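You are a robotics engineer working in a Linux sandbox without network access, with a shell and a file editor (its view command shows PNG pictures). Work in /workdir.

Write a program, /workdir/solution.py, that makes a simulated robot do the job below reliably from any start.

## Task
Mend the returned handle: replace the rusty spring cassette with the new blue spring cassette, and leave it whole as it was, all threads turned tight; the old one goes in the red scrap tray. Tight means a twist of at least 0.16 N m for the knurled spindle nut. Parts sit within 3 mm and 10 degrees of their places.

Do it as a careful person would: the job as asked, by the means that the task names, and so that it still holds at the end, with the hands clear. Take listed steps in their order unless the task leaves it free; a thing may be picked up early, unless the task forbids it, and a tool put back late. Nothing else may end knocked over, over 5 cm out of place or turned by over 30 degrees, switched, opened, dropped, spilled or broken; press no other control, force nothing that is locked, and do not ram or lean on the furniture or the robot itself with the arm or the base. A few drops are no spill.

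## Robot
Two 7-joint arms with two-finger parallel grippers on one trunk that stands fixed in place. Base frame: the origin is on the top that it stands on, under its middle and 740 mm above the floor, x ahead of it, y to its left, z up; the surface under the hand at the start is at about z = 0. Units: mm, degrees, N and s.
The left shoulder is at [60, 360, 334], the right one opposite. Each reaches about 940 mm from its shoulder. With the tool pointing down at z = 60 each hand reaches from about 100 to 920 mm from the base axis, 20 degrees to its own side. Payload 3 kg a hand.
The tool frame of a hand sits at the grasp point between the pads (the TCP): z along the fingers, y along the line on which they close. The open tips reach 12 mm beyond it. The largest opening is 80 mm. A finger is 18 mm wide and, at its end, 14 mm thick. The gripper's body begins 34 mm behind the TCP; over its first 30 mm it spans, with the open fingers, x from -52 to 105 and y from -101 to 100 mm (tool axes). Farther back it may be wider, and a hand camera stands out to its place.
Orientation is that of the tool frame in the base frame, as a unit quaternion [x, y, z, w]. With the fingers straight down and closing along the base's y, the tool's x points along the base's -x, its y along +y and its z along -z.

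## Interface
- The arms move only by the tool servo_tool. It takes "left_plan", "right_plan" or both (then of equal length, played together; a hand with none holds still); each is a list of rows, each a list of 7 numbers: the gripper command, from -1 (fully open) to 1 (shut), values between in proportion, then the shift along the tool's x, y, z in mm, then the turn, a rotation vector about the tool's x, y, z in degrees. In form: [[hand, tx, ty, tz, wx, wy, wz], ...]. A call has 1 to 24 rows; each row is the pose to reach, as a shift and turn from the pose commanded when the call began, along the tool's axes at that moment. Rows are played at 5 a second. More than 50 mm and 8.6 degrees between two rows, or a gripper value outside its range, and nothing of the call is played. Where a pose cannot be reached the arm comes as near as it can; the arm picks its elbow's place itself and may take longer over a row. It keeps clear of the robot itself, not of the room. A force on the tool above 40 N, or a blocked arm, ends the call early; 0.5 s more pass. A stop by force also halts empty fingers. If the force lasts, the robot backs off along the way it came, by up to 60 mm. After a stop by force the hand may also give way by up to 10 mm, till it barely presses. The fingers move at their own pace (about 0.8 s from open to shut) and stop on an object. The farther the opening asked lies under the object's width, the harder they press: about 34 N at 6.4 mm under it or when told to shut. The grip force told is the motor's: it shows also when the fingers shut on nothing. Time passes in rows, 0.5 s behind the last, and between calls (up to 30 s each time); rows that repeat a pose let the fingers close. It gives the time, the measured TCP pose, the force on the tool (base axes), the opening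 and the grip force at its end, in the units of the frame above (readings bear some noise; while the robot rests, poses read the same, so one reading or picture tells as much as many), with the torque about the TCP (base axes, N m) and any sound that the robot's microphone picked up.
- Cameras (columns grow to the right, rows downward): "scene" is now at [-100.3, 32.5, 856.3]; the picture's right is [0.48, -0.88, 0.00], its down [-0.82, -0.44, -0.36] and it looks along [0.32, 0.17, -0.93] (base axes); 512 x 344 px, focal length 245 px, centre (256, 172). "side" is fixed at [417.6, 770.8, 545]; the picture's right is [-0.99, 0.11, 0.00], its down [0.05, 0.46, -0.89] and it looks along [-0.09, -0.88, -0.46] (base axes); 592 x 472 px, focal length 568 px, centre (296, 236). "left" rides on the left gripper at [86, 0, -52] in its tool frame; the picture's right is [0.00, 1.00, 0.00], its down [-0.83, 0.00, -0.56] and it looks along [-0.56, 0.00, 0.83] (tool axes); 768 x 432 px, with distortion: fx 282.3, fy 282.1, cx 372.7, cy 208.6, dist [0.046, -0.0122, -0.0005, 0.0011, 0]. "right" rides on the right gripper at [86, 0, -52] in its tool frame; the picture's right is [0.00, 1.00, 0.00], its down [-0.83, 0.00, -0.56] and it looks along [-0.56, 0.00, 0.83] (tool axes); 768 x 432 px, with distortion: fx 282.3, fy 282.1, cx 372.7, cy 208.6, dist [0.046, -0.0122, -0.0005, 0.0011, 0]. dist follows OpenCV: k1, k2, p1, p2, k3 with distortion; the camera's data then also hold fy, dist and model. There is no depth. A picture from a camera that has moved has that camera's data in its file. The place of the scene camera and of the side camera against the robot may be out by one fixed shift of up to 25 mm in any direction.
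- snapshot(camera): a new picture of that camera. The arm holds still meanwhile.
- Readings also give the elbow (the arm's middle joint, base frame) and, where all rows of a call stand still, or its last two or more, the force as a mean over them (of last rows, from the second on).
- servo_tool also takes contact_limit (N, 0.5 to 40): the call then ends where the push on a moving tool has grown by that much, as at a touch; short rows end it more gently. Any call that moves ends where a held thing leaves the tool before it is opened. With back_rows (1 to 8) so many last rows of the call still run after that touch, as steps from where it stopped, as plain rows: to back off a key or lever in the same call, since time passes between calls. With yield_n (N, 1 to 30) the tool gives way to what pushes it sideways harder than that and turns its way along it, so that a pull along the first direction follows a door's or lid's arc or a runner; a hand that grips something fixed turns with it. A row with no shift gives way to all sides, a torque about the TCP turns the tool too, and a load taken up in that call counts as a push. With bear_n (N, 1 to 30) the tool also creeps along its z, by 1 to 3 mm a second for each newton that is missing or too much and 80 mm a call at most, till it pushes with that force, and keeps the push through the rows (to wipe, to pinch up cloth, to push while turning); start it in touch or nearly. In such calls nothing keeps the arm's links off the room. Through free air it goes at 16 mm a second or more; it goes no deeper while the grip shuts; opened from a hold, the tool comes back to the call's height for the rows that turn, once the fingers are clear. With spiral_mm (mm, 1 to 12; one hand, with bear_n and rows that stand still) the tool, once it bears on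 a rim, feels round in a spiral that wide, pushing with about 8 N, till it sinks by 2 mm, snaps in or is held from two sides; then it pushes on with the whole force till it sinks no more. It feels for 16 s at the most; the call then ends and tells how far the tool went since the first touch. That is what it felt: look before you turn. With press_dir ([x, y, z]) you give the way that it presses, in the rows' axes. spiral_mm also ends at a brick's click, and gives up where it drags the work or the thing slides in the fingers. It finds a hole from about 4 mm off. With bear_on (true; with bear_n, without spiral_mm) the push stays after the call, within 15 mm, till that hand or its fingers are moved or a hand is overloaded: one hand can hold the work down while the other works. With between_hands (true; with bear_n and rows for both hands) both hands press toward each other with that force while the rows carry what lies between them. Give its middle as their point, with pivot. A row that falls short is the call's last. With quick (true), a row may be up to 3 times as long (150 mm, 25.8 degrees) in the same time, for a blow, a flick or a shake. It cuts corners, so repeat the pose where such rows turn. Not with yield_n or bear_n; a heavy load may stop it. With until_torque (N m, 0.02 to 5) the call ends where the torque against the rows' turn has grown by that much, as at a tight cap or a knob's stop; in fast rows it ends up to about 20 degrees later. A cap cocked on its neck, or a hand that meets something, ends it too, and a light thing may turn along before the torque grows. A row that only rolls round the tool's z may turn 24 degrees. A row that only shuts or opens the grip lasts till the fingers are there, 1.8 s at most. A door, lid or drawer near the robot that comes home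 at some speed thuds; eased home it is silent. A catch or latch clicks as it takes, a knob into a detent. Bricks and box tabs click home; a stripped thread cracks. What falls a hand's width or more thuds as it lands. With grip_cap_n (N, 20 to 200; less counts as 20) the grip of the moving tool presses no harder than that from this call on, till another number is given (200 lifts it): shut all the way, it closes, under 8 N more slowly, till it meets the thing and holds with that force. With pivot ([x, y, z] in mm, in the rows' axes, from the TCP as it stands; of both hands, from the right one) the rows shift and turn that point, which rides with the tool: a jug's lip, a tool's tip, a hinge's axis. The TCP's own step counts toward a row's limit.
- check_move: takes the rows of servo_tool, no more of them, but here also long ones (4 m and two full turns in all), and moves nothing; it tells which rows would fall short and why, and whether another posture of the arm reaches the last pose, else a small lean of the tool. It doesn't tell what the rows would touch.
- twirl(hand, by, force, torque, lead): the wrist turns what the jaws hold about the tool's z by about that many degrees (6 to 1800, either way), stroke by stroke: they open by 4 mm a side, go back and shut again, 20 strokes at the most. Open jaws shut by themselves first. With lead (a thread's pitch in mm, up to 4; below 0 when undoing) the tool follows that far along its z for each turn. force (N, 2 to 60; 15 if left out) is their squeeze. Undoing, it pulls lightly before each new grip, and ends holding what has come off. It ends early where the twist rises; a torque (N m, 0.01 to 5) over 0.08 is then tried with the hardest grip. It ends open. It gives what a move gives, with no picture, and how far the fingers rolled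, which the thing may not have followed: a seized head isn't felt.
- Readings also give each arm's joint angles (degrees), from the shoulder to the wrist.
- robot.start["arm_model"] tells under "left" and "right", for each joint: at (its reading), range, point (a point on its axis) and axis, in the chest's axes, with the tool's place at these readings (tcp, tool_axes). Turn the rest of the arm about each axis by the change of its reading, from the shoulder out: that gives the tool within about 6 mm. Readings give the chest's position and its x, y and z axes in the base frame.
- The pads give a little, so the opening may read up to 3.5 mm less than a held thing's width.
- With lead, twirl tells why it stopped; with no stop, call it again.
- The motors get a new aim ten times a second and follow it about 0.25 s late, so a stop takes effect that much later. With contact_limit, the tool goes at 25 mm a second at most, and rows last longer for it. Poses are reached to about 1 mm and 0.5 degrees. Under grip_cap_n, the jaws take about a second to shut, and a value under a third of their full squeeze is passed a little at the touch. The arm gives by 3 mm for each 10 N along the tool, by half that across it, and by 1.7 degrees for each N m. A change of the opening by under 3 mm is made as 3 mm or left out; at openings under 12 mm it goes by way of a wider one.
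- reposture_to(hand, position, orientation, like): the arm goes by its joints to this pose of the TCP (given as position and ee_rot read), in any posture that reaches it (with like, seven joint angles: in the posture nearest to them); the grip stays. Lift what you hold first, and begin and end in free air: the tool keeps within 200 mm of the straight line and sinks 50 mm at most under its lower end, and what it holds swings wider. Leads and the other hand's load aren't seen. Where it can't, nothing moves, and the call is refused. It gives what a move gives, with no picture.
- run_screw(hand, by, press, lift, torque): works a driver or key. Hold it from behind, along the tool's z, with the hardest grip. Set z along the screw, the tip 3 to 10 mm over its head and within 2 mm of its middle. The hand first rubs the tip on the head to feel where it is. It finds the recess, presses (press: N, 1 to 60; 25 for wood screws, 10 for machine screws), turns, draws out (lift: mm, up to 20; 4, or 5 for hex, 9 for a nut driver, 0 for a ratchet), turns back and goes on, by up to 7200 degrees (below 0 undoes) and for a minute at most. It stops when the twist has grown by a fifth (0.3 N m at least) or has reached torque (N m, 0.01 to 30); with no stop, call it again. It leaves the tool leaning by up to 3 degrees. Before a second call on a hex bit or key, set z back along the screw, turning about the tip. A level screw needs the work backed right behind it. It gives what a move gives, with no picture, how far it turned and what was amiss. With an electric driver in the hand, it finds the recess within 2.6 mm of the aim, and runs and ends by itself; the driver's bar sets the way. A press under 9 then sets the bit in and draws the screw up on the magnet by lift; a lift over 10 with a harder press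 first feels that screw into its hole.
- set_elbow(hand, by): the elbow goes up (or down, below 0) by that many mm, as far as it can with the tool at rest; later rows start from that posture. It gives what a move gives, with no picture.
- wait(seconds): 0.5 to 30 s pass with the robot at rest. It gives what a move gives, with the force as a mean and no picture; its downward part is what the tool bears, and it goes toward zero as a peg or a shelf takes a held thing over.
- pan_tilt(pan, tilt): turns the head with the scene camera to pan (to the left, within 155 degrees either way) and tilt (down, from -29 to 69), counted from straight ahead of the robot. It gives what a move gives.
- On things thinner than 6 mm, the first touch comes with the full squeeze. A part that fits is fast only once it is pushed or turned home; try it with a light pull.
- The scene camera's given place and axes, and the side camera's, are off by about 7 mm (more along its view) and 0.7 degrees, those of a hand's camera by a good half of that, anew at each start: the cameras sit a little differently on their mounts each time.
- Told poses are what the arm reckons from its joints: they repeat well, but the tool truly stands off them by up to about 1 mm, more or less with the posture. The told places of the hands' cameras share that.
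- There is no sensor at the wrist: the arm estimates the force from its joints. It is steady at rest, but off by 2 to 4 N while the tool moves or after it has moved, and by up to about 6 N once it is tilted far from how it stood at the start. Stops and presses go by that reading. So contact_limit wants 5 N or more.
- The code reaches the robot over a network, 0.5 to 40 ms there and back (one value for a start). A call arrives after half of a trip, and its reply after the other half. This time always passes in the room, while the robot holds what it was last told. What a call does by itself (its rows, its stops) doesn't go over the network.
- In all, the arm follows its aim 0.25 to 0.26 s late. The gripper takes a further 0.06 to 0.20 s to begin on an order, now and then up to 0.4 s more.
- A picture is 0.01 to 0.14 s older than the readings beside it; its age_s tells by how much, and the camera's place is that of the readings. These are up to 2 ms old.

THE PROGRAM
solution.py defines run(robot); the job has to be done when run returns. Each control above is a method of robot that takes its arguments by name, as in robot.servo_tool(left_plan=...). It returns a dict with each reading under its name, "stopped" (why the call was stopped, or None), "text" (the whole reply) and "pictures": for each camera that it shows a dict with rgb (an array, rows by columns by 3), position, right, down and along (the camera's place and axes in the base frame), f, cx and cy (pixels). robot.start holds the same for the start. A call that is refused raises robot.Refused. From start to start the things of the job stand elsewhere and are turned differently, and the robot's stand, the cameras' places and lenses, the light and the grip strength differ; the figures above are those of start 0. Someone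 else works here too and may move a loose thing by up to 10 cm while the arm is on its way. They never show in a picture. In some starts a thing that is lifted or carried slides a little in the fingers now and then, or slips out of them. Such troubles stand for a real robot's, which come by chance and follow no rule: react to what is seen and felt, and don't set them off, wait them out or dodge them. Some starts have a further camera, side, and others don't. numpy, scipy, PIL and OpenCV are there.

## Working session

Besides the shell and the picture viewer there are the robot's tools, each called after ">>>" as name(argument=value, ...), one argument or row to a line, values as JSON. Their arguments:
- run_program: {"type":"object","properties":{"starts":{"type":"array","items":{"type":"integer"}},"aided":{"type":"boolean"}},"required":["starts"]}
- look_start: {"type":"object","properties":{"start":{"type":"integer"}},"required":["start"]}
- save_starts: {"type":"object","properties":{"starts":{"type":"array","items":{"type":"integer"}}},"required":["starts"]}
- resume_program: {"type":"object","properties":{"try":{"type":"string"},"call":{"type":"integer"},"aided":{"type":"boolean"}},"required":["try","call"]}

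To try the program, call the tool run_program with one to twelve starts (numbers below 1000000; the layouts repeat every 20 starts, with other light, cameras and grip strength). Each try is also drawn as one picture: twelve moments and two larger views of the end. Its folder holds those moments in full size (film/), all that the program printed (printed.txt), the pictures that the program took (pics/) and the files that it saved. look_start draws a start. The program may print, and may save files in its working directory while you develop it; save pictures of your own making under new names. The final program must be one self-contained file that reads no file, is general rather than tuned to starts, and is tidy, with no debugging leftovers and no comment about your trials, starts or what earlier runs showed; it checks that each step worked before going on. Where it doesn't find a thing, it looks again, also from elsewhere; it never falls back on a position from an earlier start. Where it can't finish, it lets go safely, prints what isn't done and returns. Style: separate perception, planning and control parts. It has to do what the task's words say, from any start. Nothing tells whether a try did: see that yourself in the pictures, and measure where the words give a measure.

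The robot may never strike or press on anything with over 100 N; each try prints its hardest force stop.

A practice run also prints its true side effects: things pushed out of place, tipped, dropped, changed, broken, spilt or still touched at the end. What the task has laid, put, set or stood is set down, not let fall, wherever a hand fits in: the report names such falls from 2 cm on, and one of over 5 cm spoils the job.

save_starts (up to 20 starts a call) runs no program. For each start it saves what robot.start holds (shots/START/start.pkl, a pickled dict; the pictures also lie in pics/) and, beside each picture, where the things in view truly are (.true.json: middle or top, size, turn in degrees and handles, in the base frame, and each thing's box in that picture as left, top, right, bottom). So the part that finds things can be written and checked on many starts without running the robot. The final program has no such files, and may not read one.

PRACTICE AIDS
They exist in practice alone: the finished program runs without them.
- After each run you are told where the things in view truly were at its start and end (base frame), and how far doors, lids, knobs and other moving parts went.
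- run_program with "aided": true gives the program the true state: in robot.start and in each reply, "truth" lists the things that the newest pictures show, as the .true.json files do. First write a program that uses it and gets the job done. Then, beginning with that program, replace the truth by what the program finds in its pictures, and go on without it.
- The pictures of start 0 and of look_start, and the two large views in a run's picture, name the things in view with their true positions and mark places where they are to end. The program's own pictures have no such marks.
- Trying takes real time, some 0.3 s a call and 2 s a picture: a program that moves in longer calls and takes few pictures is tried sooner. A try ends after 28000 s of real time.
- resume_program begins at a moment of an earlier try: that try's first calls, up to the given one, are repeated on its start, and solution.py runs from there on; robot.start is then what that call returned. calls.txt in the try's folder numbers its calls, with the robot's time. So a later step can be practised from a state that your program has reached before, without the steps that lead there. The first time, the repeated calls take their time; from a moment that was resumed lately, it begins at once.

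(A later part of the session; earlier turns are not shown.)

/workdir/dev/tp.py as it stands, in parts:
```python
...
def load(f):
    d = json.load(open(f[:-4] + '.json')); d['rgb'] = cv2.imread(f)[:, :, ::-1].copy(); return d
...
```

```bash
cd /workdir; cat src/b_perception.py; cat dev/tp.py dev/t1.py
```

```text
# ======================================================================================
# Perception
# ======================================================================================

class View:
    """One picture of a hand camera: colour channels, and where points of the room lie in it."""

    def __init__(self, picture, mount_error):
        rgb = picture["rgb"].astype(np.float32)
        middle = rgb[: rgb.shape[0] * 2 // 3].reshape(-1, 3)[::5]
        plain = middle[middle.sum(1) > np.percentile(middle.sum(1), 45)]
        cast = np.median(plain / (plain.mean(1, keepdims=True) + 1), axis=0)
        rgb = cv2.GaussianBlur(rgb / (cast * np.median(plain.mean(1)) + 1), (0, 0), 0.6)
        r, g, b = np.moveaxis(rgb, 2, 0)
        self.rgb = rgb
        self.channels = np.stack([np.sqrt((r + g + b) / 3), b - r, (r + g) / 2 - b, 1.5 * (r - g)], axis=-1)
        axes = np.array([picture["right"], picture["down"], picture["along"]], float).T
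        self.told = np.eye(4)
        self.told[:3, :3] = Rotation.from_matrix(axes).as_matrix()
        self.told[:3, 3] = picture["position"]
        self.lens = picture["f"], picture.get("fy", picture["f"]), picture["cx"], picture["cy"]
        self.distortion = np.array(picture.get("dist", np.zeros(5)), float)
        self.correct(mount_error)

    def correct(self, mount_error):
        self.pose = self.told @ shift(*mount_error[:3]) @ turn(*mount_error[3:])
        self.place = self.pose[:3, 3]

    def project(self, points):
        local = (points - self.place) @ self.pose[:3, :3]
        depth = np.maximum(local[..., 2], 1.0)
        x, y = np.clip(local[..., 0] / depth, -1.6, 1.6), np.clip(local[..., 1] / depth, -1.2, 1.2)
        k1, k2, p1, p2, k3 = self.distortion
        r2 = x * x + y * y
        stretch = 1 + r2 * (k1 + r2 * (k2 + r2 * k3))
        fx, fy, cx, cy = self.lens
        return np.stack([cx + fx * (x * stretch + 2 * p1 * x * y + p2 * (r2 + 2 * x * x)),
                         cy + fy * (y * stretch + 2 * p2 * x * y + p1 * (r2 + 2 * y * y))], axis=-1)

    def inside(self, pixels):
        rows, columns = self.channels.shape[:2]
        u, v = pixels[..., 0], pixels[..., 1]
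        return (u >= 1) & (u < columns - 2) & (v >= 1) & (v < rows - 2)

    def sample(self, pixels, channel):
        """Interpolated values of the given channels; outside the picture those of its border."""
        rows, columns = self.channels.shape[:2]
        u, v = np.clip(pixels[..., 0], 0, columns - 1.001), np.clip(pixels[..., 1], 0, rows - 1.001)
        i, j = v.astype(int), u.astype(int)
        a, b, c = v - i, u - j, self.channels
        return ((c[i, j, channel] * (1 - b) + c[i, j + 1, channel] * b) * (1 - a)
                + (c[i + 1, j, channel] * (1 - b) + c[i + 1, j + 1, channel] * b) * a)

    def pixel_size(self, points):
        return np.linalg.norm(points - self.place, axis=-1) / self.lens[0]

    def seen_edges(self, outline, pose, offsets=0.0):
        """Places and normals of an outline's edges; a wall that faces the camera ends at its foot."""
        normals = outline[:, 3:5] @ pose[:3, :2].T
        points = carry(pose, outline[:, :3]) + offsets
        facing = ((self.place - points) * normals).sum(-1) > 0
        return points - (facing * outline[:, 5])[..., None] * pose[:3, 2], normals


def contrast_scores(view, outline, pose, offsets, width=1.2):
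    """How well the outline fits the picture (up to 1) with its pose moved by each of the offsets."""
    channel, sign = outline[:, 6].astype(int), outline[:, 7]
    scores = []
    for chunk in np.array_split(offsets, len(offsets) // 1500 + 1):
        points, normals = view.seen_edges(outline, pose, chunk[:, None])
        across = normals * np.maximum(width, view.pixel_size(points))[..., None]
        inner, outer = view.project(points - across), view.project(points + across)
        step = view.sample(inner, channel) - view.sample(outer, channel)
        step = np.where(sign == 0, 0.6 * np.abs(step), step * sign)
        scores.append((np.tanh(step / 0.15) * view.inside(outer)).mean(1))
    return np.concatenate(scores)


def best_turn(view, outline, pose, yaws, offsets, width=1.2):
    """The best of the pose's variants, turned by the yaws and moved by the offsets, with its score."""
    table = np.array([contrast_scores(view, outline, pose @ turn(0, 0, yaw), offsets, width) for yaw in yaws])
    i, j = np.unravel_index(table.argmax(), table.shape)
    return shift(*offsets[j]) @ pose @ turn(0, 0, yaws[i]), table[i, j]


def find_edges(view, outline, pose, reach):
    """For each edge point: the pixel of the strongest fitting edge across it, its normal, its strength."""
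    points, normals = view.seen_edges(outline, pose)
    pixels = view.project(points)
    along = view.project(points + 0.5 * np.cross(pose[:3, 2], normals)) - pixels
    across = np.c_[-along[:, 1], along[:, 0]] / (np.linalg.norm(along, axis=1, keepdims=True) + 1e-9)
    across *= np.sign(((view.project(points + 0.5 * normals) - pixels) * across).sum(1))[:, None]
    steps = np.arange(-reach - 3, reach + 3.01, 0.25)
    profile = view.sample(pixels[:, None] + steps[:, None] * across[:, None], outline[:, 6:7].astype(int))
    fall = -gaussian_filter1d(profile, 2.5, axis=1, order=1, mode="nearest") * 12
    fall = np.where(outline[:, 7:8] == 0, np.abs(fall), fall * outline[:, 7:8])
    peak = (fall > np.roll(fall, 1, 1)) & (fall >= np.roll(fall, -1, 1)) & (np.abs(steps) <= reach)
    best = np.argmax(fall * peak * (1 - 0.4 * (steps / reach) ** 2), axis=1).clip(1, len(steps) - 2)
    before, strength, after = (fall[np.arange(len(best)), best + k] for k in (-1, 0, 1))
    place = steps[best] + 0.125 * (before - after) / np.minimum(before - 2 * strength + after, -1e-9)
    found = peak[np.arange(len(best)), best] & view.inside(pixels)
    return pixels + np.where(found, place, 0)[:, None] * across, across, np.where(found, strength, 0)


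def fit_edges(views, outline, pose_of, spread, reaches=(3, 2, 1.5), faint=0.04):
    """Fit parameters, each expected within its spread of zero, so that the outline lies on the edges.

    Returns the parameters and the share of the outline that then lies on an edge.
    """
    spread = np.array(spread, float)
    values = np.zeros(len(spread))

    def misses(values):
        pose = pose_of(values)
        return np.concatenate([((view.project(view.seen_edges(outline, pose)[0]) - pixels) * across).sum(1)
                               for view, (pixels, across, _) in zip(views, edges)])

    for reach in reaches:
        pose = pose_of(values)
        edges = [find_edges(view, outline, pose, reach) for view in views]
        strength = np.concatenate([edge[2] for edge in edges])
        weight = np.clip(strength / (3 * faint), 0, 1) * (strength > faint)
        scale = reach / 4

        def residuals(values):
            miss = misses(values)
            return np.r_[weight * np.sign(miss) * np.sqrt(np.log1p((miss / scale) ** 2)), values / spread]

        values = least_squares(residuals, values, x_scale=spread, max_nfev=25).x
    return values, float(np.mean((np.abs(misses(values)) < 1.0) & (strength > faint)))


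def fit_level(views, outline, pose, **options):
    """Refine the place and yaw of a thing whose height is known."""
    def pose_of(v):
        return shift(v[0], v[1], v[2]) @ pose @ turn(0, 0, v[3])

    values, share = fit_edges(views, outline, pose_of, (5, 5, 0.3, 10), **options)
    return pose_of(values), share


def peaks(offsets, scores, count, spacing):
    """The best few offsets that lie apart from one another."""
    scores, chosen = scores.copy(), []
    while len(chosen) < count and np.isfinite(scores.max()):
        chosen.append(offsets[scores.argmax()])
        scores[np.linalg.norm(offsets - chosen[-1], axis=1) < spacing] = -np.inf
    return chosen


def find_part(view, part, near, span, allowed=None):
    """The part's pose, standing at the height of the pose near and within span of it, and the fit's share."""
    step = float(np.clip(view.pixel_size(near[:3, 3]) * 1.5, 1.2, 2.2))
    offsets = grid(span, span, step)
    offsets = offsets[view.inside(view.project(near[:3, 3] + offsets + [0, 0, part.height]))]
    if allowed is not None and len(offsets):
        offsets = offsets[allowed(near[:3, 3] + offsets)]
    if not len(offsets):
        return near, 0.0
    scores = contrast_scores(view, part.rings[::2], near, offsets)
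    yaws = np.arange(0, 360, 6.0) if part.keyed else [0.0]
    tries = [best_turn(view, part.outline, shift(*offset) @ near, yaws, grid(step, step, step / 2))
             for offset in peaks(offsets, scores, 3, part.radius / 2)]
    pose, score = max(tries, key=lambda found: found[1])
    pose, share = fit_level([view], part.outline, pose, faint=0.02 if part is CUP else 0.04)
    return pose, share


def colour_blobs(view, channel, least, height, area_range):
    """Level patches of a colour at a height, of about the given area, as poses with y along their length."""
    colour = view.channels[..., channel] / (view.rgb.mean(-1) + 0.15)
    mask = cv2.morphologyEx((colour > least).astype(np.uint8), cv2.MORPH_CLOSE, np.ones((3, 3), np.uint8))
    fx, fy, cx, cy = view.lens
    matrix = np.array([[fx, 0, cx], [0, fy, cy], [0, 0, 1.0]])
    found = []
    for contour in cv2.findContours(mask, cv2.RETR_EXTERNAL, cv2.CHAIN_APPROX_SIMPLE)[0]:
        flat = cv2.undistortPoints(contour.astype(np.float64), matrix, view.distortion)[:, 0]
        rays = np.c_[flat, np.ones(len(flat))] @ view.pose[:3, :3].T
        if len(rays) < 4 or rays[:, 2].max() > -0.2:
            continue
        points = view.place + rays * ((height - view.place[2]) / rays[:, 2:])
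        (x, y), (width, length), angle = cv2.minAreaRect(points[:, :2].astype(np.float32))
        if area_range[0] < width * length < area_range[1]:
            found.append(frame((x, y, 0), wrap(2 * (angle + (90 if width > length else 0))) / 2))
    return found


def find_handle(view):
    """The handle in its holder, found by its yellow label; None if it isn't seen."""
    tries = [best_turn(view, HOLDER, label @ turn(0, 0, way + yaw) @ shift(0, -60, 0), [0.0], grid(4, 4, 2), 3.0)
             for label in colour_blobs(view, YELLOW, 0.45, PLATE_TOP, (550, 1400))
             for way in (0, 180) for yaw in np.arange(-8, 9, 2.0)]
    if not tries:
        return None
    pose, score = max(tries, key=lambda found: found[1])
    return fit_level([view], HOLDER, pose)[0] if score > 0.5 else None


def find_tray(view):
    """The red tray; None if it isn't seen whole."""
    tries = [fit_level([view], TRAY, tray, reaches=(10, 5, 2.5))
             for tray in colour_blobs(view, RED, 0.6, 20, (13000, 26000))]
    pose, share = max(tries, key=lambda found: found[1], default=(None, 0))
    return pose if share > 0.4 else None


def find_leaflet(views, handle):
    """The leaflet that stands behind the handle, found by its print; None if it isn't seen."""
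    patches = [(np.c_[np.zeros(14), np.tile(np.linspace(left, right, 7), 2), np.repeat([bottom + 2, top - 2], 7)],
                np.full(14, shade)) for left, right, bottom, top, shade in LEAFLET_PRINT]
    spots = carry(LEAFLET_SLOPE, np.vstack([patch[0] for patch in patches]))
    shades = np.concatenate([patch[1] for patch in patches])

    def scores(pose, offsets):
        total = 0.0
        for view in views:
            pixels = view.project(carry(pose, spots) + offsets[:, None])
            seen = view.inside(pixels)
            light = np.minimum(view.sample(pixels, LIGHT), 1.1)
            count = seen.sum(1, keepdims=True) + 1e-6
            light = (light - (light * seen).sum(1, keepdims=True) / count) * seen
            total = total + (light * shades).sum(1) / np.sqrt(((light ** 2).sum(1) + 0.3) * len(shades))
        return total / len(views)

    pose, score = handle @ shift(200, 0, 0), 0.0
    for offsets, yaws in ((grid(144, 240, 12), np.arange(-32, 33, 4)), (grid(12, 12, 3), np.arange(-4, 5))):
        table = np.array([scores(pose @ turn(0, 0, yaw), offsets) for yaw in yaws])
        i, j = np.unravel_index(table.argmax(), table.shape)
        pose, score = shift(*offsets[j]) @ pose @ turn(0, 0, yaws[i]), table[i, j]
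    return pose if score > 0.35 else None


def calibrate(views, handle):
    """From close views of the handle from several sides: the camera's mount error and the handle's pose."""
    corners = []
    for view in views:
        labels = colour_blobs(view, YELLOW, 0.45, PLATE_TOP, (700, 1300))
        labels = [label for label in labels if apart(label, handle @ shift(0, 60, 0)) < 25]
        if labels:
            corners.append((view, view.project(labels[0][:3, 3] + [0, 0, PLATE_TOP])))
    if len(corners) < 3:
        return None
    views = [view for view, _ in corners]
    spread = np.array([4, 4, 4, 0.4, 0.4, 0.4, 10, 10, 0.3, 2])

    def pose_of(values):
        for view in views:
            view.correct(values[:6])
        return shift(*values[6:9]) @ handle @ turn(0, 0, values[9])

    def label_misses(values):
        middle = (pose_of(values) @ shift(0, 60, PLATE_TOP))[:3, 3]
        return np.r_[np.concatenate([view.project(middle) - pixel for view, pixel in corners]), values / spread]

    rough = least_squares(label_misses, np.zeros(10)).x
    values, share = fit_edges(views, PLATE, lambda values: pose_of(rough + values), spread, reaches=(6, 3, 2, 1.5))
    return (rough + values)[:6], pose_of(rough + values), share

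import sys, json, glob, time
exec(open('/workdir/src/a_head.py').read() + open('/workdir/src/b_perception.py').read())
np.set_printoptions(suppress=True, linewidth=200, precision=2)
def load(f):
    d = json.load(open(f[:-4] + '.json')); d['rgb'] = cv2.imread(f)[:, :, ::-1].copy(); return d
def xyz(p): return None if p is None else np.r_[p[:3, 3], heading(p)].round(2)
def overlay(view, outline, pose, k=4, half=70):
    pts = view.project(view.seen_edges(outline, pose)[0]); c = pts.mean(0).astype(int)
    im = np.clip(255 * (view.rgb / 1.3) ** .7, 0, 255).astype(np.uint8)
    im = cv2.copyMakeBorder(im, 400, 400, 400, 400, 0); c = np.clip(c, -200, 900)
    im = cv2.resize(im[c[1] + 400 - half:c[1] + 400 + half, c[0] + 400 - half:c[0] + 400 + half], None, fx=k, fy=k, interpolation=cv2.INTER_CUBIC)
    for p in pts: cv2.circle(im, tuple(((p - c + half + .5) * k - .5).round().astype(int).tolist()), 1, (0, 255, 0), -1)
    return im
def sheet(ims, cols, out='v/a.png'):
    h = max(i.shape[0] for i in ims); w = max(i.shape[1] for i in ims)
    W = np.zeros((h * ((len(ims) + cols - 1) // cols), w * cols, 3), np.uint8)
    for n, i in enumerate(ims): W[n // cols * h:n // cols * h + i.shape[0], n % cols * w:n % cols * w + i.shape[1]] = i
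    cv2.imwrite('/workdir/' + out, W[:, :, ::-1])
exec(open('/workdir/dev/tp.py').read())
Z = np.zeros(6)
v = View(load('runs/012_start1/pics/003_right.png'), Z); t = time.time()
h = find_handle(v); print('handle', xyz(h), time.time() - t)
print('tray', xyz(find_tray(v)), time.time() - t)
print('leaf', xyz(find_leaflet([v, View(load('runs/002_start1/pics/003_right.png'), Z)], h)), time.time() - t)
p, s = find_part(v, NEW, h, 420); print('new', xyz(p), s, time.time() - t)
fs = ['runs/002_start1/pics/014_right.png', 'runs/002_start1/pics/012_right.png', 'runs/004_start1/pics/030_right.png', 'runs/004_start1/pics/021_right.png', 'runs/004_start1/pics/039_right.png', 'runs/006_start1/pics/053_right.png']
fix, h, s = calibrate([View(load(f), Z) for f in fs], h); print(fix, xyz(h), s, time.time() - t)
ims = []
for f, part, near in [('002_start1/pics/022', NEW, (358, -275, 0)), ('002_start1/pics/020', NEW, (358, -275, 0)), ('002_start1/pics/018', NEW, (358, -275, 0)), ('002_start1/pics/014', CUP, (300, -20, 80)),
    ('004_start1/pics/019', NUT, (300, -20, 102)), ('004_start1/pics/027', NUT, (300, -20, 102)), ('006_start1/pics/064', NUT, (300, 38, 80)), ('006_start1/pics/064', CAM, (300, -20, 93)),
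    ('006_start1/pics/075', OLD, (300, -20, 80)), ('006_start1/pics/087', CAM, (300, -78, 80)), ('006_start1/pics/075', CAM, (300, -20, 131.3)), ('006_start1/pics/094', OLD, (300, -20, 129.6))]:
    v = View(load('runs/%s_right.png' % f), fix); t = time.time()
    p, s = find_part(v, part, frame(near), 15); print(f, part.name, xyz(p), round(s, 2), round(time.time() - t, 2)); ims.append(overlay(v, part.outline, p, 2.5, 80))
sheet(ims, 4)
```

```bash
cd /workdir; cat dev/base.py dev/kin.py dev/mont.py; nproc; free -g
```

```text
import numpy as np, cv2
np.set_printoptions(suppress=True, linewidth=200)
from scipy.spatial.transform import Rotation as Rot

def down(yaw=0.0, pitch=0.0):
    """Tool pointing down, turned by yaw about base z; pitch>0 leans the fingers toward the tool's -x."""
    return Rot.from_euler('z', yaw, degrees=True) * Rot.from_quat([0, 1, 0, 0]) * Rot.from_euler('y', -pitch, degrees=True)

def gv(opening):
    return float(np.clip(1 - opening / 40.0, -1, 1))

class Arm:
    def __init__(s, robot, side):
        s.r, s.side = robot, side
        s.take(robot.start); s.sync(); s.g = gv(s.opening) if s.opening > 78 else 1.0
    def take(s, rep):
        s.rep = rep
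        s.p = np.array(rep[s.side + '_position'], float)
        s.R = Rot.from_quat(rep[s.side + '_ee_rot'])
        s.f = np.array(rep[s.side + '_wrist_force'], float)
        s.t = np.array(rep[s.side + '_torque'], float)
        s.opening = rep[s.side + '_opening']
        s.q = rep[s.side + '_joint angles']
        return rep
    def sync(s):
        s.cp, s.cR = s.p.copy(), s.R
    def show(s, tag=''):
        e = (s.R * Rot.from_quat([0, 1, 0, 0]).inv()).as_euler('ZYX', degrees=True)
        print(tag, s.rep['time_s'], s.p, e.round(1), 'f', s.f, 'tz', s.t[2], 'op', s.opening, s.rep[s.side + '_finger_force'], 'q', np.round(s.q).astype(int), 'STOP' if s.rep['stopped'] else '')
    def move(s, p=None, R=None, g=None, step=40.0, turn=8.0, hold=0, **kw):
        p = s.cp.copy() if p is None else np.array(p, float)
        R = s.cR if R is None else R
        if g is not None: s.g = g
        while True:
            d = s.cR.inv().apply(p - s.cp); w = (s.cR.inv() * R).as_rotvec(degrees=True)
            n = max(1, int(np.ceil(max(np.linalg.norm(d) / step, np.linalg.norm(w) / turn))))
            m = min(n, 24 - hold)
            rows = [[s.g, *(d * k / n), *(w * k / n)] for k in range(1, m + 1)]
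            rows += [rows[-1]] * hold
            rows = [[float(v) for v in r] for r in rows]
            rep = s.take(s.r.servo_tool(**{s.side + '_plan': rows}, **kw))
            if rep['stopped'] or 'bear_n' in kw:
                s.sync(); return rep
            s.cp = s.cp + s.cR.apply(d * m / n); s.cR = s.cR * Rot.from_rotvec(w * m / n, degrees=True)
            x = extra(rep)
            if x: print('   NOTE', x)
            if np.linalg.norm(s.cp - s.p) > 12: raise RuntimeError('short')
            if m == n: return rep
    def snap(s):
        return s.r.snapshot(camera=s.side)['pictures'][s.side]

def thing(rep, name):
    for t in rep.get('truth', []):
        if t['name'] == name: return t

def extra(rep):
    skip = ('time_s', 'left_', 'right_', 'chest', 'head pan', 'right joints', 'left joints')
    return ' | '.join(l for l in rep['text'].split('\n') if not l.startswith(skip))

def brief(rep, names=('stop cam', 'knurled spindle nut', 'dust cup', 'rusty spring cassette', 'blue spring cassette')):
    for t in rep.get('truth', []):
        if t['name'] in names: print('     ', t['name'], t['centre'], t['yaw'], t['tilt'])
class Chain:
    def __init__(s, model, chest):
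        s.at = np.array(model['at']); s.lim = np.array(model['range'])
        s.pt = np.array(model['point']) + chest; s.ax = np.array(model['axis']); s.ax /= np.linalg.norm(s.ax, axis=1)[:, None]
        s.tcp = np.array(model['tcp']) + chest; s.tR = Rot.from_matrix(np.array(model['tool_axes']).T).as_matrix()
    def fk(s, q):
        q = np.atleast_2d(q); n = len(q); R = np.tile(np.eye(3), (n, 1, 1)); t = np.zeros((n, 3)); P = []; A = []
        for j in range(7):
            P.append(R @ s.pt[j] + t); A.append(R @ s.ax[j])
            J = Rot.from_rotvec(np.outer(q[:, j] - s.at[j], s.ax[j]), degrees=True).as_matrix()
            t = t + np.einsum('nij,nj->ni', R, s.pt[j] - J @ s.pt[j]); R = R @ J
        return R @ s.tcp + t, R @ s.tR, np.stack(P, 1), np.stack(A, 1)
    def ik(s, p, R, q, it=40):
        q = np.atleast_2d(q).astype(float).copy()
        for i in range(it):
            x, M, P, A = s.fk(q)
            e = np.c_[(p - x) / 300, Rot.from_matrix(R @ M.transpose(0, 2, 1)).as_rotvec()]
            J = np.concatenate([np.cross(A, x[:, None] - P) / 300, A], 2)
            d = np.einsum('nij,nj->ni', J, np.linalg.solve(J.transpose(0, 2, 1) @ J + 1e-3 * np.eye(6), e[..., None])[..., 0])
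            d *= np.minimum(1, .4 / (abs(d).max(1, keepdims=True) + 1e-9))
            q = np.clip(q + np.degrees(d), s.lim[:, 0] + 3, s.lim[:, 1] - 3)
        return q, np.linalg.norm(e, axis=1) * 300
import sys
from PIL import Image
def mont(files, box=None, scale=2, cols=2, out='v/a.png'):
    ims=[Image.open(f).convert('RGB') for f in files]
    if box: ims=[i.crop(box) for i in ims]
    ims=[i.resize((int(i.width*scale),int(i.height*scale)),Image.LANCZOS) for i in ims]
    w=max(i.width for i in ims); h=max(i.height for i in ims)
    W=Image.new('RGB',(w*cols,h*((len(ims)+cols-1)//cols)))
    for k,i in enumerate(ims): W.paste(i,((k%cols)*w,(k//cols)*h))
    W.save('/workdir/'+out)
2
               total        used        free      shared  buff/cache   available
Mem:               3           0           3           0           0           3
Swap:              0           0           0
```

View /workdir/start0/pics/000_scene.png

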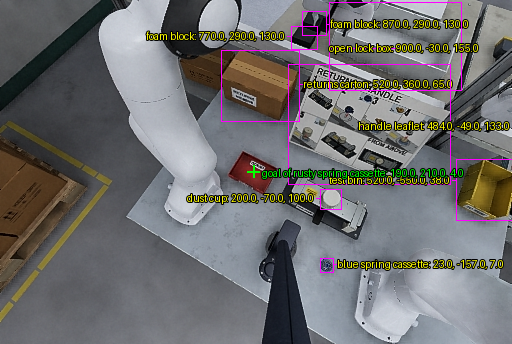

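View /workdir/runs/012_start1/pics/003_right.png

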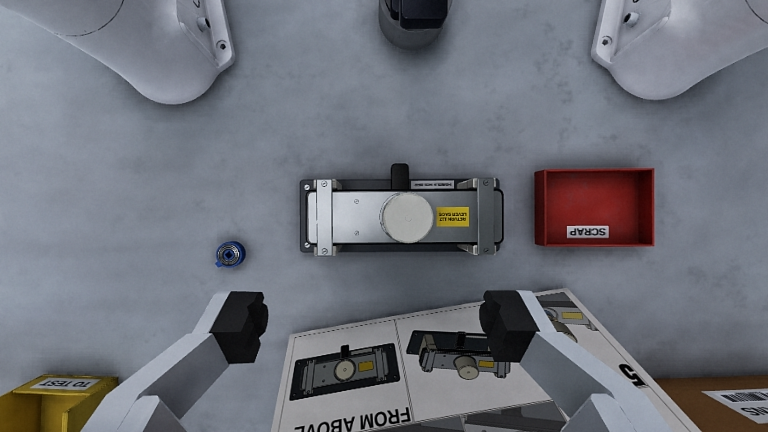

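```bash
cd /workdir; python3 - <<'E'
import pickle, json, numpy as np
np.set_printoptions(suppress=True, linewidth=200)
s=pickle.load(open('shots/0/start.pkl','rb'))
print(s.keys())
print(json.dumps(s['arm_model']))
print(s['text'])
import glob
print(glob.glob('shots/0/pics/*'))
print(open('shots/0/pics/000_scene.true.json').read())
for k in range(20):
    s=pickle.load(open('shots/%d/start.pkl'%k,'rb'))
    print(k, s['left_position'], s['right_position'], s['chest position'], np.round(s['left_joint angles']), np.round(s['right_joint angles']), s['head pan, tilt'], list(s['pictures']))
E
ls runs/013_start1 runs/012_start1; cat dev/e11.py
```

```text
dict_keys(['stopped', 'text', 'time_s', 'left_position', 'left_ee_rot', 'left_wrist_force', 'left_torque', 'left_opening', 'left_finger_force', 'left_joint angles', 'left_elbow', 'right_position', 'right_ee_rot', 'right_wrist_force', 'right_torque', 'right_opening', 'right_finger_force', 'right_joint angles', 'right_elbow', 'chest position', 'chest axes', 'head pan, tilt', 'pictures', 'arm_model'])
{"left": {"at": [14.51, 7.54, 4.69, 109.07, -0.67, 63.41, 19.44], "range": [[-164.0, 164.0], [-99.0, 99.0], [-164.0, 164.0], [6.0, 174.0], [-164.0, 164.0], [-33.0, 179.0], [-209.0, 119.0]], "point": [[60.0, 360.0, 0.0], [60.0, 360.0, 0.0], [100.1, 349.6, 313.3], [177.4, 322.7, 302.5], [536.3, 196.8, 204.4], [536.3, 196.8, 204.4], [619.2, 167.5, 97.4]], "axis": [[0.0, 0.0, -1.0], [0.2505, 0.9681, 0.0], [-0.127, 0.0329, -0.9914], [0.3282, 0.9446, -0.0107], [-0.8431, 0.298, 0.4475], [0.3332, 0.9429, -0.0002], [-0.0001, 0.0003, 1.0]], "slides": [false, false, false, false, false, false, false], "tcp": [619.2, 167.5, -2.6], "tool_axes": [[-1.0, 0.0004, -0.0001], [0.0004, 1.0, -0.0003], [0.0001, -0.0003, -1.0]]}, "right": {"at": [-0.28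, -25.51, 0.5, 143.04, 0.13, 62.58, 0.15], "range": [[-164.0, 164.0], [-99.0, 99.0], [-164.0, 164.0], [6.0, 174.0], [-164.0, 164.0], [-33.0, 179.0], [-209.0, 119.0]], "point": [[60.0, -360.0, 0.0], [60.0, -360.0, 0.0], [-76.1, -359.3, 285.2], [-1.7, -359.0, 320.8], [377.0, -358.2, 216.5], [377.0, -358.2, 216.5], [464.8, -358.2, 109.3]], "axis": [[0.0, 0.0, 1.0], [0.0049, 1.0, 0.0], [-0.4307, 0.0021, 0.9025], [-0.003, 1.0, -0.0038], [0.8868, 0.0009, -0.4621], [-0.0019, 1.0, -0.0017], [-0.0018, -0.0017, -1.0]], "slides": [false, false, false, false, false, false, false], "tcp": [464.6, -358.4, 9.3], "tool_axes": [[-1.0, 0.0007, 0.0018], [0.0007, 1.0, -0.0017], [-0.0018, -0.0017, -1.0]]}}
time_s: 0.0
left_position: [619.2, 167.6, 331.4]
left_ee_rot: [0.0, 1.0, 0.0, 0.0]
left_wrist_force: [0.2, -0.1, -0.1]
left_torque: [0.0, 0.03, 0.0]
left_opening: 80.0
left_finger_force: 0.1
left_joint angles: [14.5, 7.5, 4.7, 109.1, -0.7, 63.4, 19.4]
left_elbow: [177.1, 323.2, 637.1]
right_position: [464.5, -358.3, 343.4]
right_ee_rot: [0.0, 1.0, -0.001, -0.001]
right_wrist_force: [0.1, -0.1, -0.1]
right_torque: [-0.02, 0.01, 0.02]
right_opening: 80.0
right_finger_force: 0.1
right_joint angles: [-0.3, -25.5, 0.5, 143.0, 0.1, 62.6, 0.2]
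right_elbow: [-2.0, -358.9, 655.2]
chest position: [-0.1, -0.0, 334.1]
chest axes: [[1.0, 0.0, 0.0], [0.0, 1.0, 0.0], [0.0, 0.0, 1.0]]
head pan, tilt: [28.5, 68.8]
['shots/0/pics/000_scene.png', 'shots/0/pics/000_left.json', 'shots/0/pics/000_left.png', 'shots/0/pics/000_side.true.json', 'shots/0/pics/000_scene.json', 'shots/0/pics/000_scene.true.json', 'shots/0/pics/000_right.true.json', 'shots/0/pics/000_right.png', 'shots/0/pics/000_left.true.json', 'shots/0/pics/000_side.json', 'shots/0/pics/000_right.json', 'shots/0/pics/000_side.png']
{"time_s": 0.0, "things": [{"name": "blue spring cassette", "centre": [23.0, -157.0, 7.0], "size": [43.0, 38.0, 13.0], "yaw": 40.0, "tilt": 0, "foot_top_z": [0.0, 13.0], "box": [320, 258, 333, 272]}, {"name": "dust cup", "centre": [200.0, -70.0, 100.0], "size": [56.0, 56.0, 40.0], "yaw": -90.0, "tilt": 0, "foot_top_z": [80.0, 120.0], "box": [320, 189, 341, 209]}, {"name": "red scrap tray", "top": [190.0, 210.0, 4.0], "size": [142.0, 102.0], "yaw": -90.0}, {"name": "foam block", "centre": [770.0, 290.0, 130.0], "corners": [[736.0, 329.0, 131.0], [736.0, 251.0, 130.0], [804.0, 251.0, 131.0], [804.0, 329.0, 131.0]], "top_z": 150.0, "box": [291, 26, 317, 49]}, {"name": "returns carton", "centre": [520.0, 360.0, 65.0], "size": [260.0, 160.0, 130.0], "yaw": -88.0, "tilt": 0, "foot_top_z": [0.0, 130.0], "box": [221, 50, 299, 121]}, {"name": "foam block", "centre": [870.0, 290.0, 130.0], "corners": [[833.0, 326.0, 131.0], [839.0, 248.0, 130.0], [907.0, 254.0, 131.0], [901.0, 332.0, 131.0]], "top_z": 150.0, "box": [302, 11, 326, 35]}, {"name": "handle leaflet", "centre": [484.0, -49.0, 133.0], "size": [420.0, 193.0, 265.0], "yaw": -87.0, "tilt": 0, "foot_top_z": [0.0, 265.0], "box": [288, 64, 450, 184]}, {"name": "test bin", "centre": [520.0,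 -550.0, 38.0], "size": [110.0, 170.0, 75.0], "yaw": -93.0, "tilt": 0, "foot_top_z": [0.0, 75.0], "box": [456, 159, 512, 220]}, {"name": "open lock box", "centre": [900.0, -30.0, 155.0], "size": [420.0, 240.0, 90.0], "yaw": 90.0, "tilt": 0, "foot_top_z": [110.0, 200.0], "box": [329, 2, 461, 90]}, {"name": "foam block", "centre": [970.0, 290.0, 130.0], "corners": [[930.0, 323.0, 131.0], [943.0, 246.0, 130.0], [1010.0, 257.0, 131.0], [997.0, 334.0, 131.0]], "top_z": 150.0}]}
0 [619.2, 167.6, 331.4] [464.5, -358.3, 343.4] [-0.1, -0.0, 334.1] [ 14.   8.   5. 109.  -1.  63.  19.] [ -0. -26.   0. 143.   0.  63.   0.] [28.5, 68.8] ['scene', 'right', 'left', 'side']
1 [566.4, 241.4, 339.1] [475.5, -271.8, 342.1] [0.0, 0.2, 334.0] [  8.  -5.   5. 123.   0.  62.  13.] [  5. -22.   6. 140.   3.  62.  10.] [0.0, 64.6] ['scene', 'right', 'left', 'side']
2 [521.1, 223.0, 336.9] [567.0, -302.0, 395.7] [-0.1, -0.0, 334.0] [  9. -12.   7. 131.   2.  61.  15.] [  4.  -9.   3. 119.   0.  70.   6.] [8.8, 58.5] ['scene', 'right', 'left', 'side']
3 [542.9, 210.8, 364.2] [544.8, -236.1, 313.7] [-0.1, 0.1, 334.1] [ 12.  -9.   5. 124.   1.  65.  16.] [  9.  -7.   6. 129.   1.  58.  14.] [10.0, 68.2] ['scene', 'right', 'left', 'side']
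4 [642.1, 189.2, 378.0] [599.4, -320.1, 369.7] [0.1, 0.1, 334.1] [ 11.   9.   6. 101.  -1.  71.  17.] [  3.  -3.   2. 116.   0.  67.   4.] [7.0, 56.5] ['scene', 'right', 'left', 'side']
5 [498.9, 450.7, 342.6] [557.5, -24.5, 369.9] [0.0, -0.1, 333.9] [-12. -18.   0. 136.   0.  61. -12.] [ 29.   8.   5. 103.  -1.  69.  34.] [18.0, 66.9] ['scene', 'right', 'left', 'side']
6 [457.3, 293.5, 350.6] [638.2, -119.9, 332.4] [-0.1, -0.1, 333.8] [  6. -26.   3. 143.   1.  64.   8.] [ 19.  14.   4. 101.  -1.  66.  23.] [23.7, 66.6] ['scene', 'right', 'left', 'side']
7 [574.6, 184.4, 315.1] [457.1, -280.4, 383.5] [-0.1, 0.1, 334.0] [ 13.   0.   6. 121.  -0.  59.  19.] [  5. -27.   5. 138.   2.  69.   9.] [-2.3, 65.1] ['scene', 'right', 'left', 'side']
8 [630.4, 125.5, 350.8] [566.3, -404.2, 358.5] [-0.0, -0.1, 334.1] [ 18.  11.   4. 101.  -1.  68.  23.] [ -5.  -8.   0. 124.  -0.  64.  -5.] [-1.5, 66.1] ['scene', 'right', 'left', 'side']
9 [484.9, 173.1, 404.7] [591.1, -233.8, 309.2] [0.1, -0.0, 334.1] [ 15. -17.   8. 126.   2.  71.  22.] [  9.   1.   5. 121.  -0.  58.  13.] [-0.7, 66.8] ['scene', 'right', 'left', 'side']
10 [558.1, 238.2, 327.9] [462.3, -227.3, 365.7] [-0.1, -0.1, 334.0] [  8.  -6.   6. 126.   1.  60.  13.] [  9. -23.   8. 138.   4.  66.  15.] [-6.2, 68.9] ['scene', 'right', 'left', 'side']
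11 [599.1, 204.3, 376.5] [559.8, -237.9, 399.5] [0.1, 0.3, 334.1] [ 10.   1.   6. 111.  -0.  68.  16.] [  9.  -8.   5. 118.   1.  70.  13.] [-5.8, 65.9] ['scene', 'right', 'left', 'side']
12 [537.6, 261.7, 390.3] [602.0, -210.2, 355.7] [0.0, -0.2, 334.1] [  7. -13.   5. 124.   1.  69.  11.] [ 11.   2.   5. 113.  -0.  65.  16.] [2.9, 65.0] ['scene', 'right', 'left', 'side']
13 [629.2, 24.6, 402.6] [422.2, -392.6, 391.0] [-0.2, 0.0, 334.1] [26. 19.  5. 83. -2. 78. 32.] [ -3. -35.  -2. 144.  -1.  72.  -4.] [26.6, 60.5] ['scene', 'right', 'left', 'side']
14 [531.5, 302.7, 319.7] [473.1, -108.6, 395.6] [0.0, -0.1, 334.1] [  4. -12.   3. 134.   1.  58.   6.] [ 23. -14.   7. 124.   2.  69.  30.] [17.7, 65.7] ['scene', 'right', 'left', 'side']
15 [449.6, 333.4, 330.4] [591.2, -111.8, 389.7] [-0.1, -0.1, 334.1] [  3. -28.   1. 147.   0.  61.   4.] [ 20.   5.   5. 104.  -0.  71.  25.] [6.8, 64.0] ['scene', 'right', 'left', 'side']
16 [474.0, 320.1, 350.3] [572.7, -79.5, 334.0] [-0.1, 0.0, 333.9] [  5. -24.   1. 141.   0.  63.   5.] [ 24.   6.   5. 110.  -1.  63.  29.] [20.1, 58.5] ['scene', 'right', 'left', 'side']
17 [482.8, 358.8, 402.5] [536.8, -87.2, 352.9] [-0.1, 0.1, 333.9] [  2. -24.  -1. 133.  -0.  71.   1.] [ 24.  -1.   5. 116.   0.  64.  30.] [14.0, 62.5] ['scene', 'right', 'left', 'side']
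18 [597.7, 54.2, 328.1] [468.3, -430.6, 381.5] [0.1, 0.2, 334.1] [ 26.  12.   4. 103.  -1.  65.  30.] [ -9. -25.  -1. 137.  -0.  68. -10.] [20.4, 68.8] ['scene', 'right', 'left', 'side']
19 [454.8, 306.7, 377.3] [622.5, -113.7, 316.8] [-0.1, -0.1, 334.0] [  6. -28.   1. 140.   1.  68.   7.] [ 19.  12.   5. 105.  -1.  63.  24.] [12.4, 63.8] ['scene', 'right', 'left', 'side']
runs/012_start1:
calls.txt
film
film.png
pics
printed.txt
solution.py

runs/013_start1:
calls.txt
film
film.png
pics
printed.txt
solution.py
def yaw(A): return (A.R * Rot.from_quat([0, 1, 0, 0]).inv()).as_euler('ZYX', degrees=True)[0]
def run(robot):
    A = Arm(robot, 'right'); A.show(); A.g = 1
    def call(rows, **kw):
        r = A.take(robot.servo_tool(right_plan=[[float(v) for v in q] for q in rows], **kw)); A.sync(); return r
    def nut(): return thing(robot.snapshot(camera='right'), 'knurled spindle nut')['yaw']
    o = gv(34)
    for cap, g, step in [(200, o, 5)]*3 + [(20, 1, 5)]*3 + [(28, 1, 5)]*3 + [(200, 1, 5)]*4 + [(200, 1, 1)]*2 + [(200, 1, 15)]*3:
        call([[g,0,0,0,0,0,0]]*6, grip_cap_n=cap)
        n = 8 if step < 10 else 3
        call([[g,0,0,0,0,0,step*k] for k in range(1, n+1)] + [[g,0,0,0,0,0,step*n]]*3); a = A.t[2]; F = A.rep['right_finger_force']; y0 = yaw(A)
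        call([[g,0,0,0,0,0,0]]*4); a2 = A.t[2]
        call([[o,0,0,0,0,0,0]]*6); b = A.t[2]
        print(cap, step, F, a, a2, b, 'twist', round(a - b, 2), round(yaw(A) - y0, 2), nut(), extra(A.rep))
        call([[o,0,0,0,0,0,-step*n*k/3] for k in (1,2,3)])
```

```bash
cd /workdir; ls v pics; ls runs/002_start1/pics/*.png | tr '\n' ' '; cat runs/012_start1/calls.txt | head -20
```

```text
pics:

v:
a.png
b.png
scenes.png
runs/002_start1/pics/000_left.png runs/002_start1/pics/000_right.png runs/002_start1/pics/000_scene.png runs/002_start1/pics/000_side.png runs/002_start1/pics/003_right.png runs/002_start1/pics/005_right.png runs/002_start1/pics/008_right.png runs/002_start1/pics/010_right.png runs/002_start1/pics/012_right.png runs/002_start1/pics/014_right.png runs/002_start1/pics/018_right.png runs/002_start1/pics/020_right.png runs/002_start1/pics/022_right.png 1 2.5 s reposture_to
2 4.1 s reposture_to
3 4.1 s snapshot
4 4.1 s snapshot
5 9.0 s reposture_to
6 9.0 s snapshot
7 10.3 s servo_tool
8 10.3 s snapshot
9 12.7 s servo_tool
10 12.7 s snapshot
11 14.0 s servo_tool
12 20.1 s reposture_to
13 20.1 s snapshot
14 20.2 s check_move
15 20.2 s check_move
16 20.2 s check_move
17 24.7 s reposture_to
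18 25.6 s reposture_to
19 26.5 s reposture_to
20 27.9 s reposture_to
```

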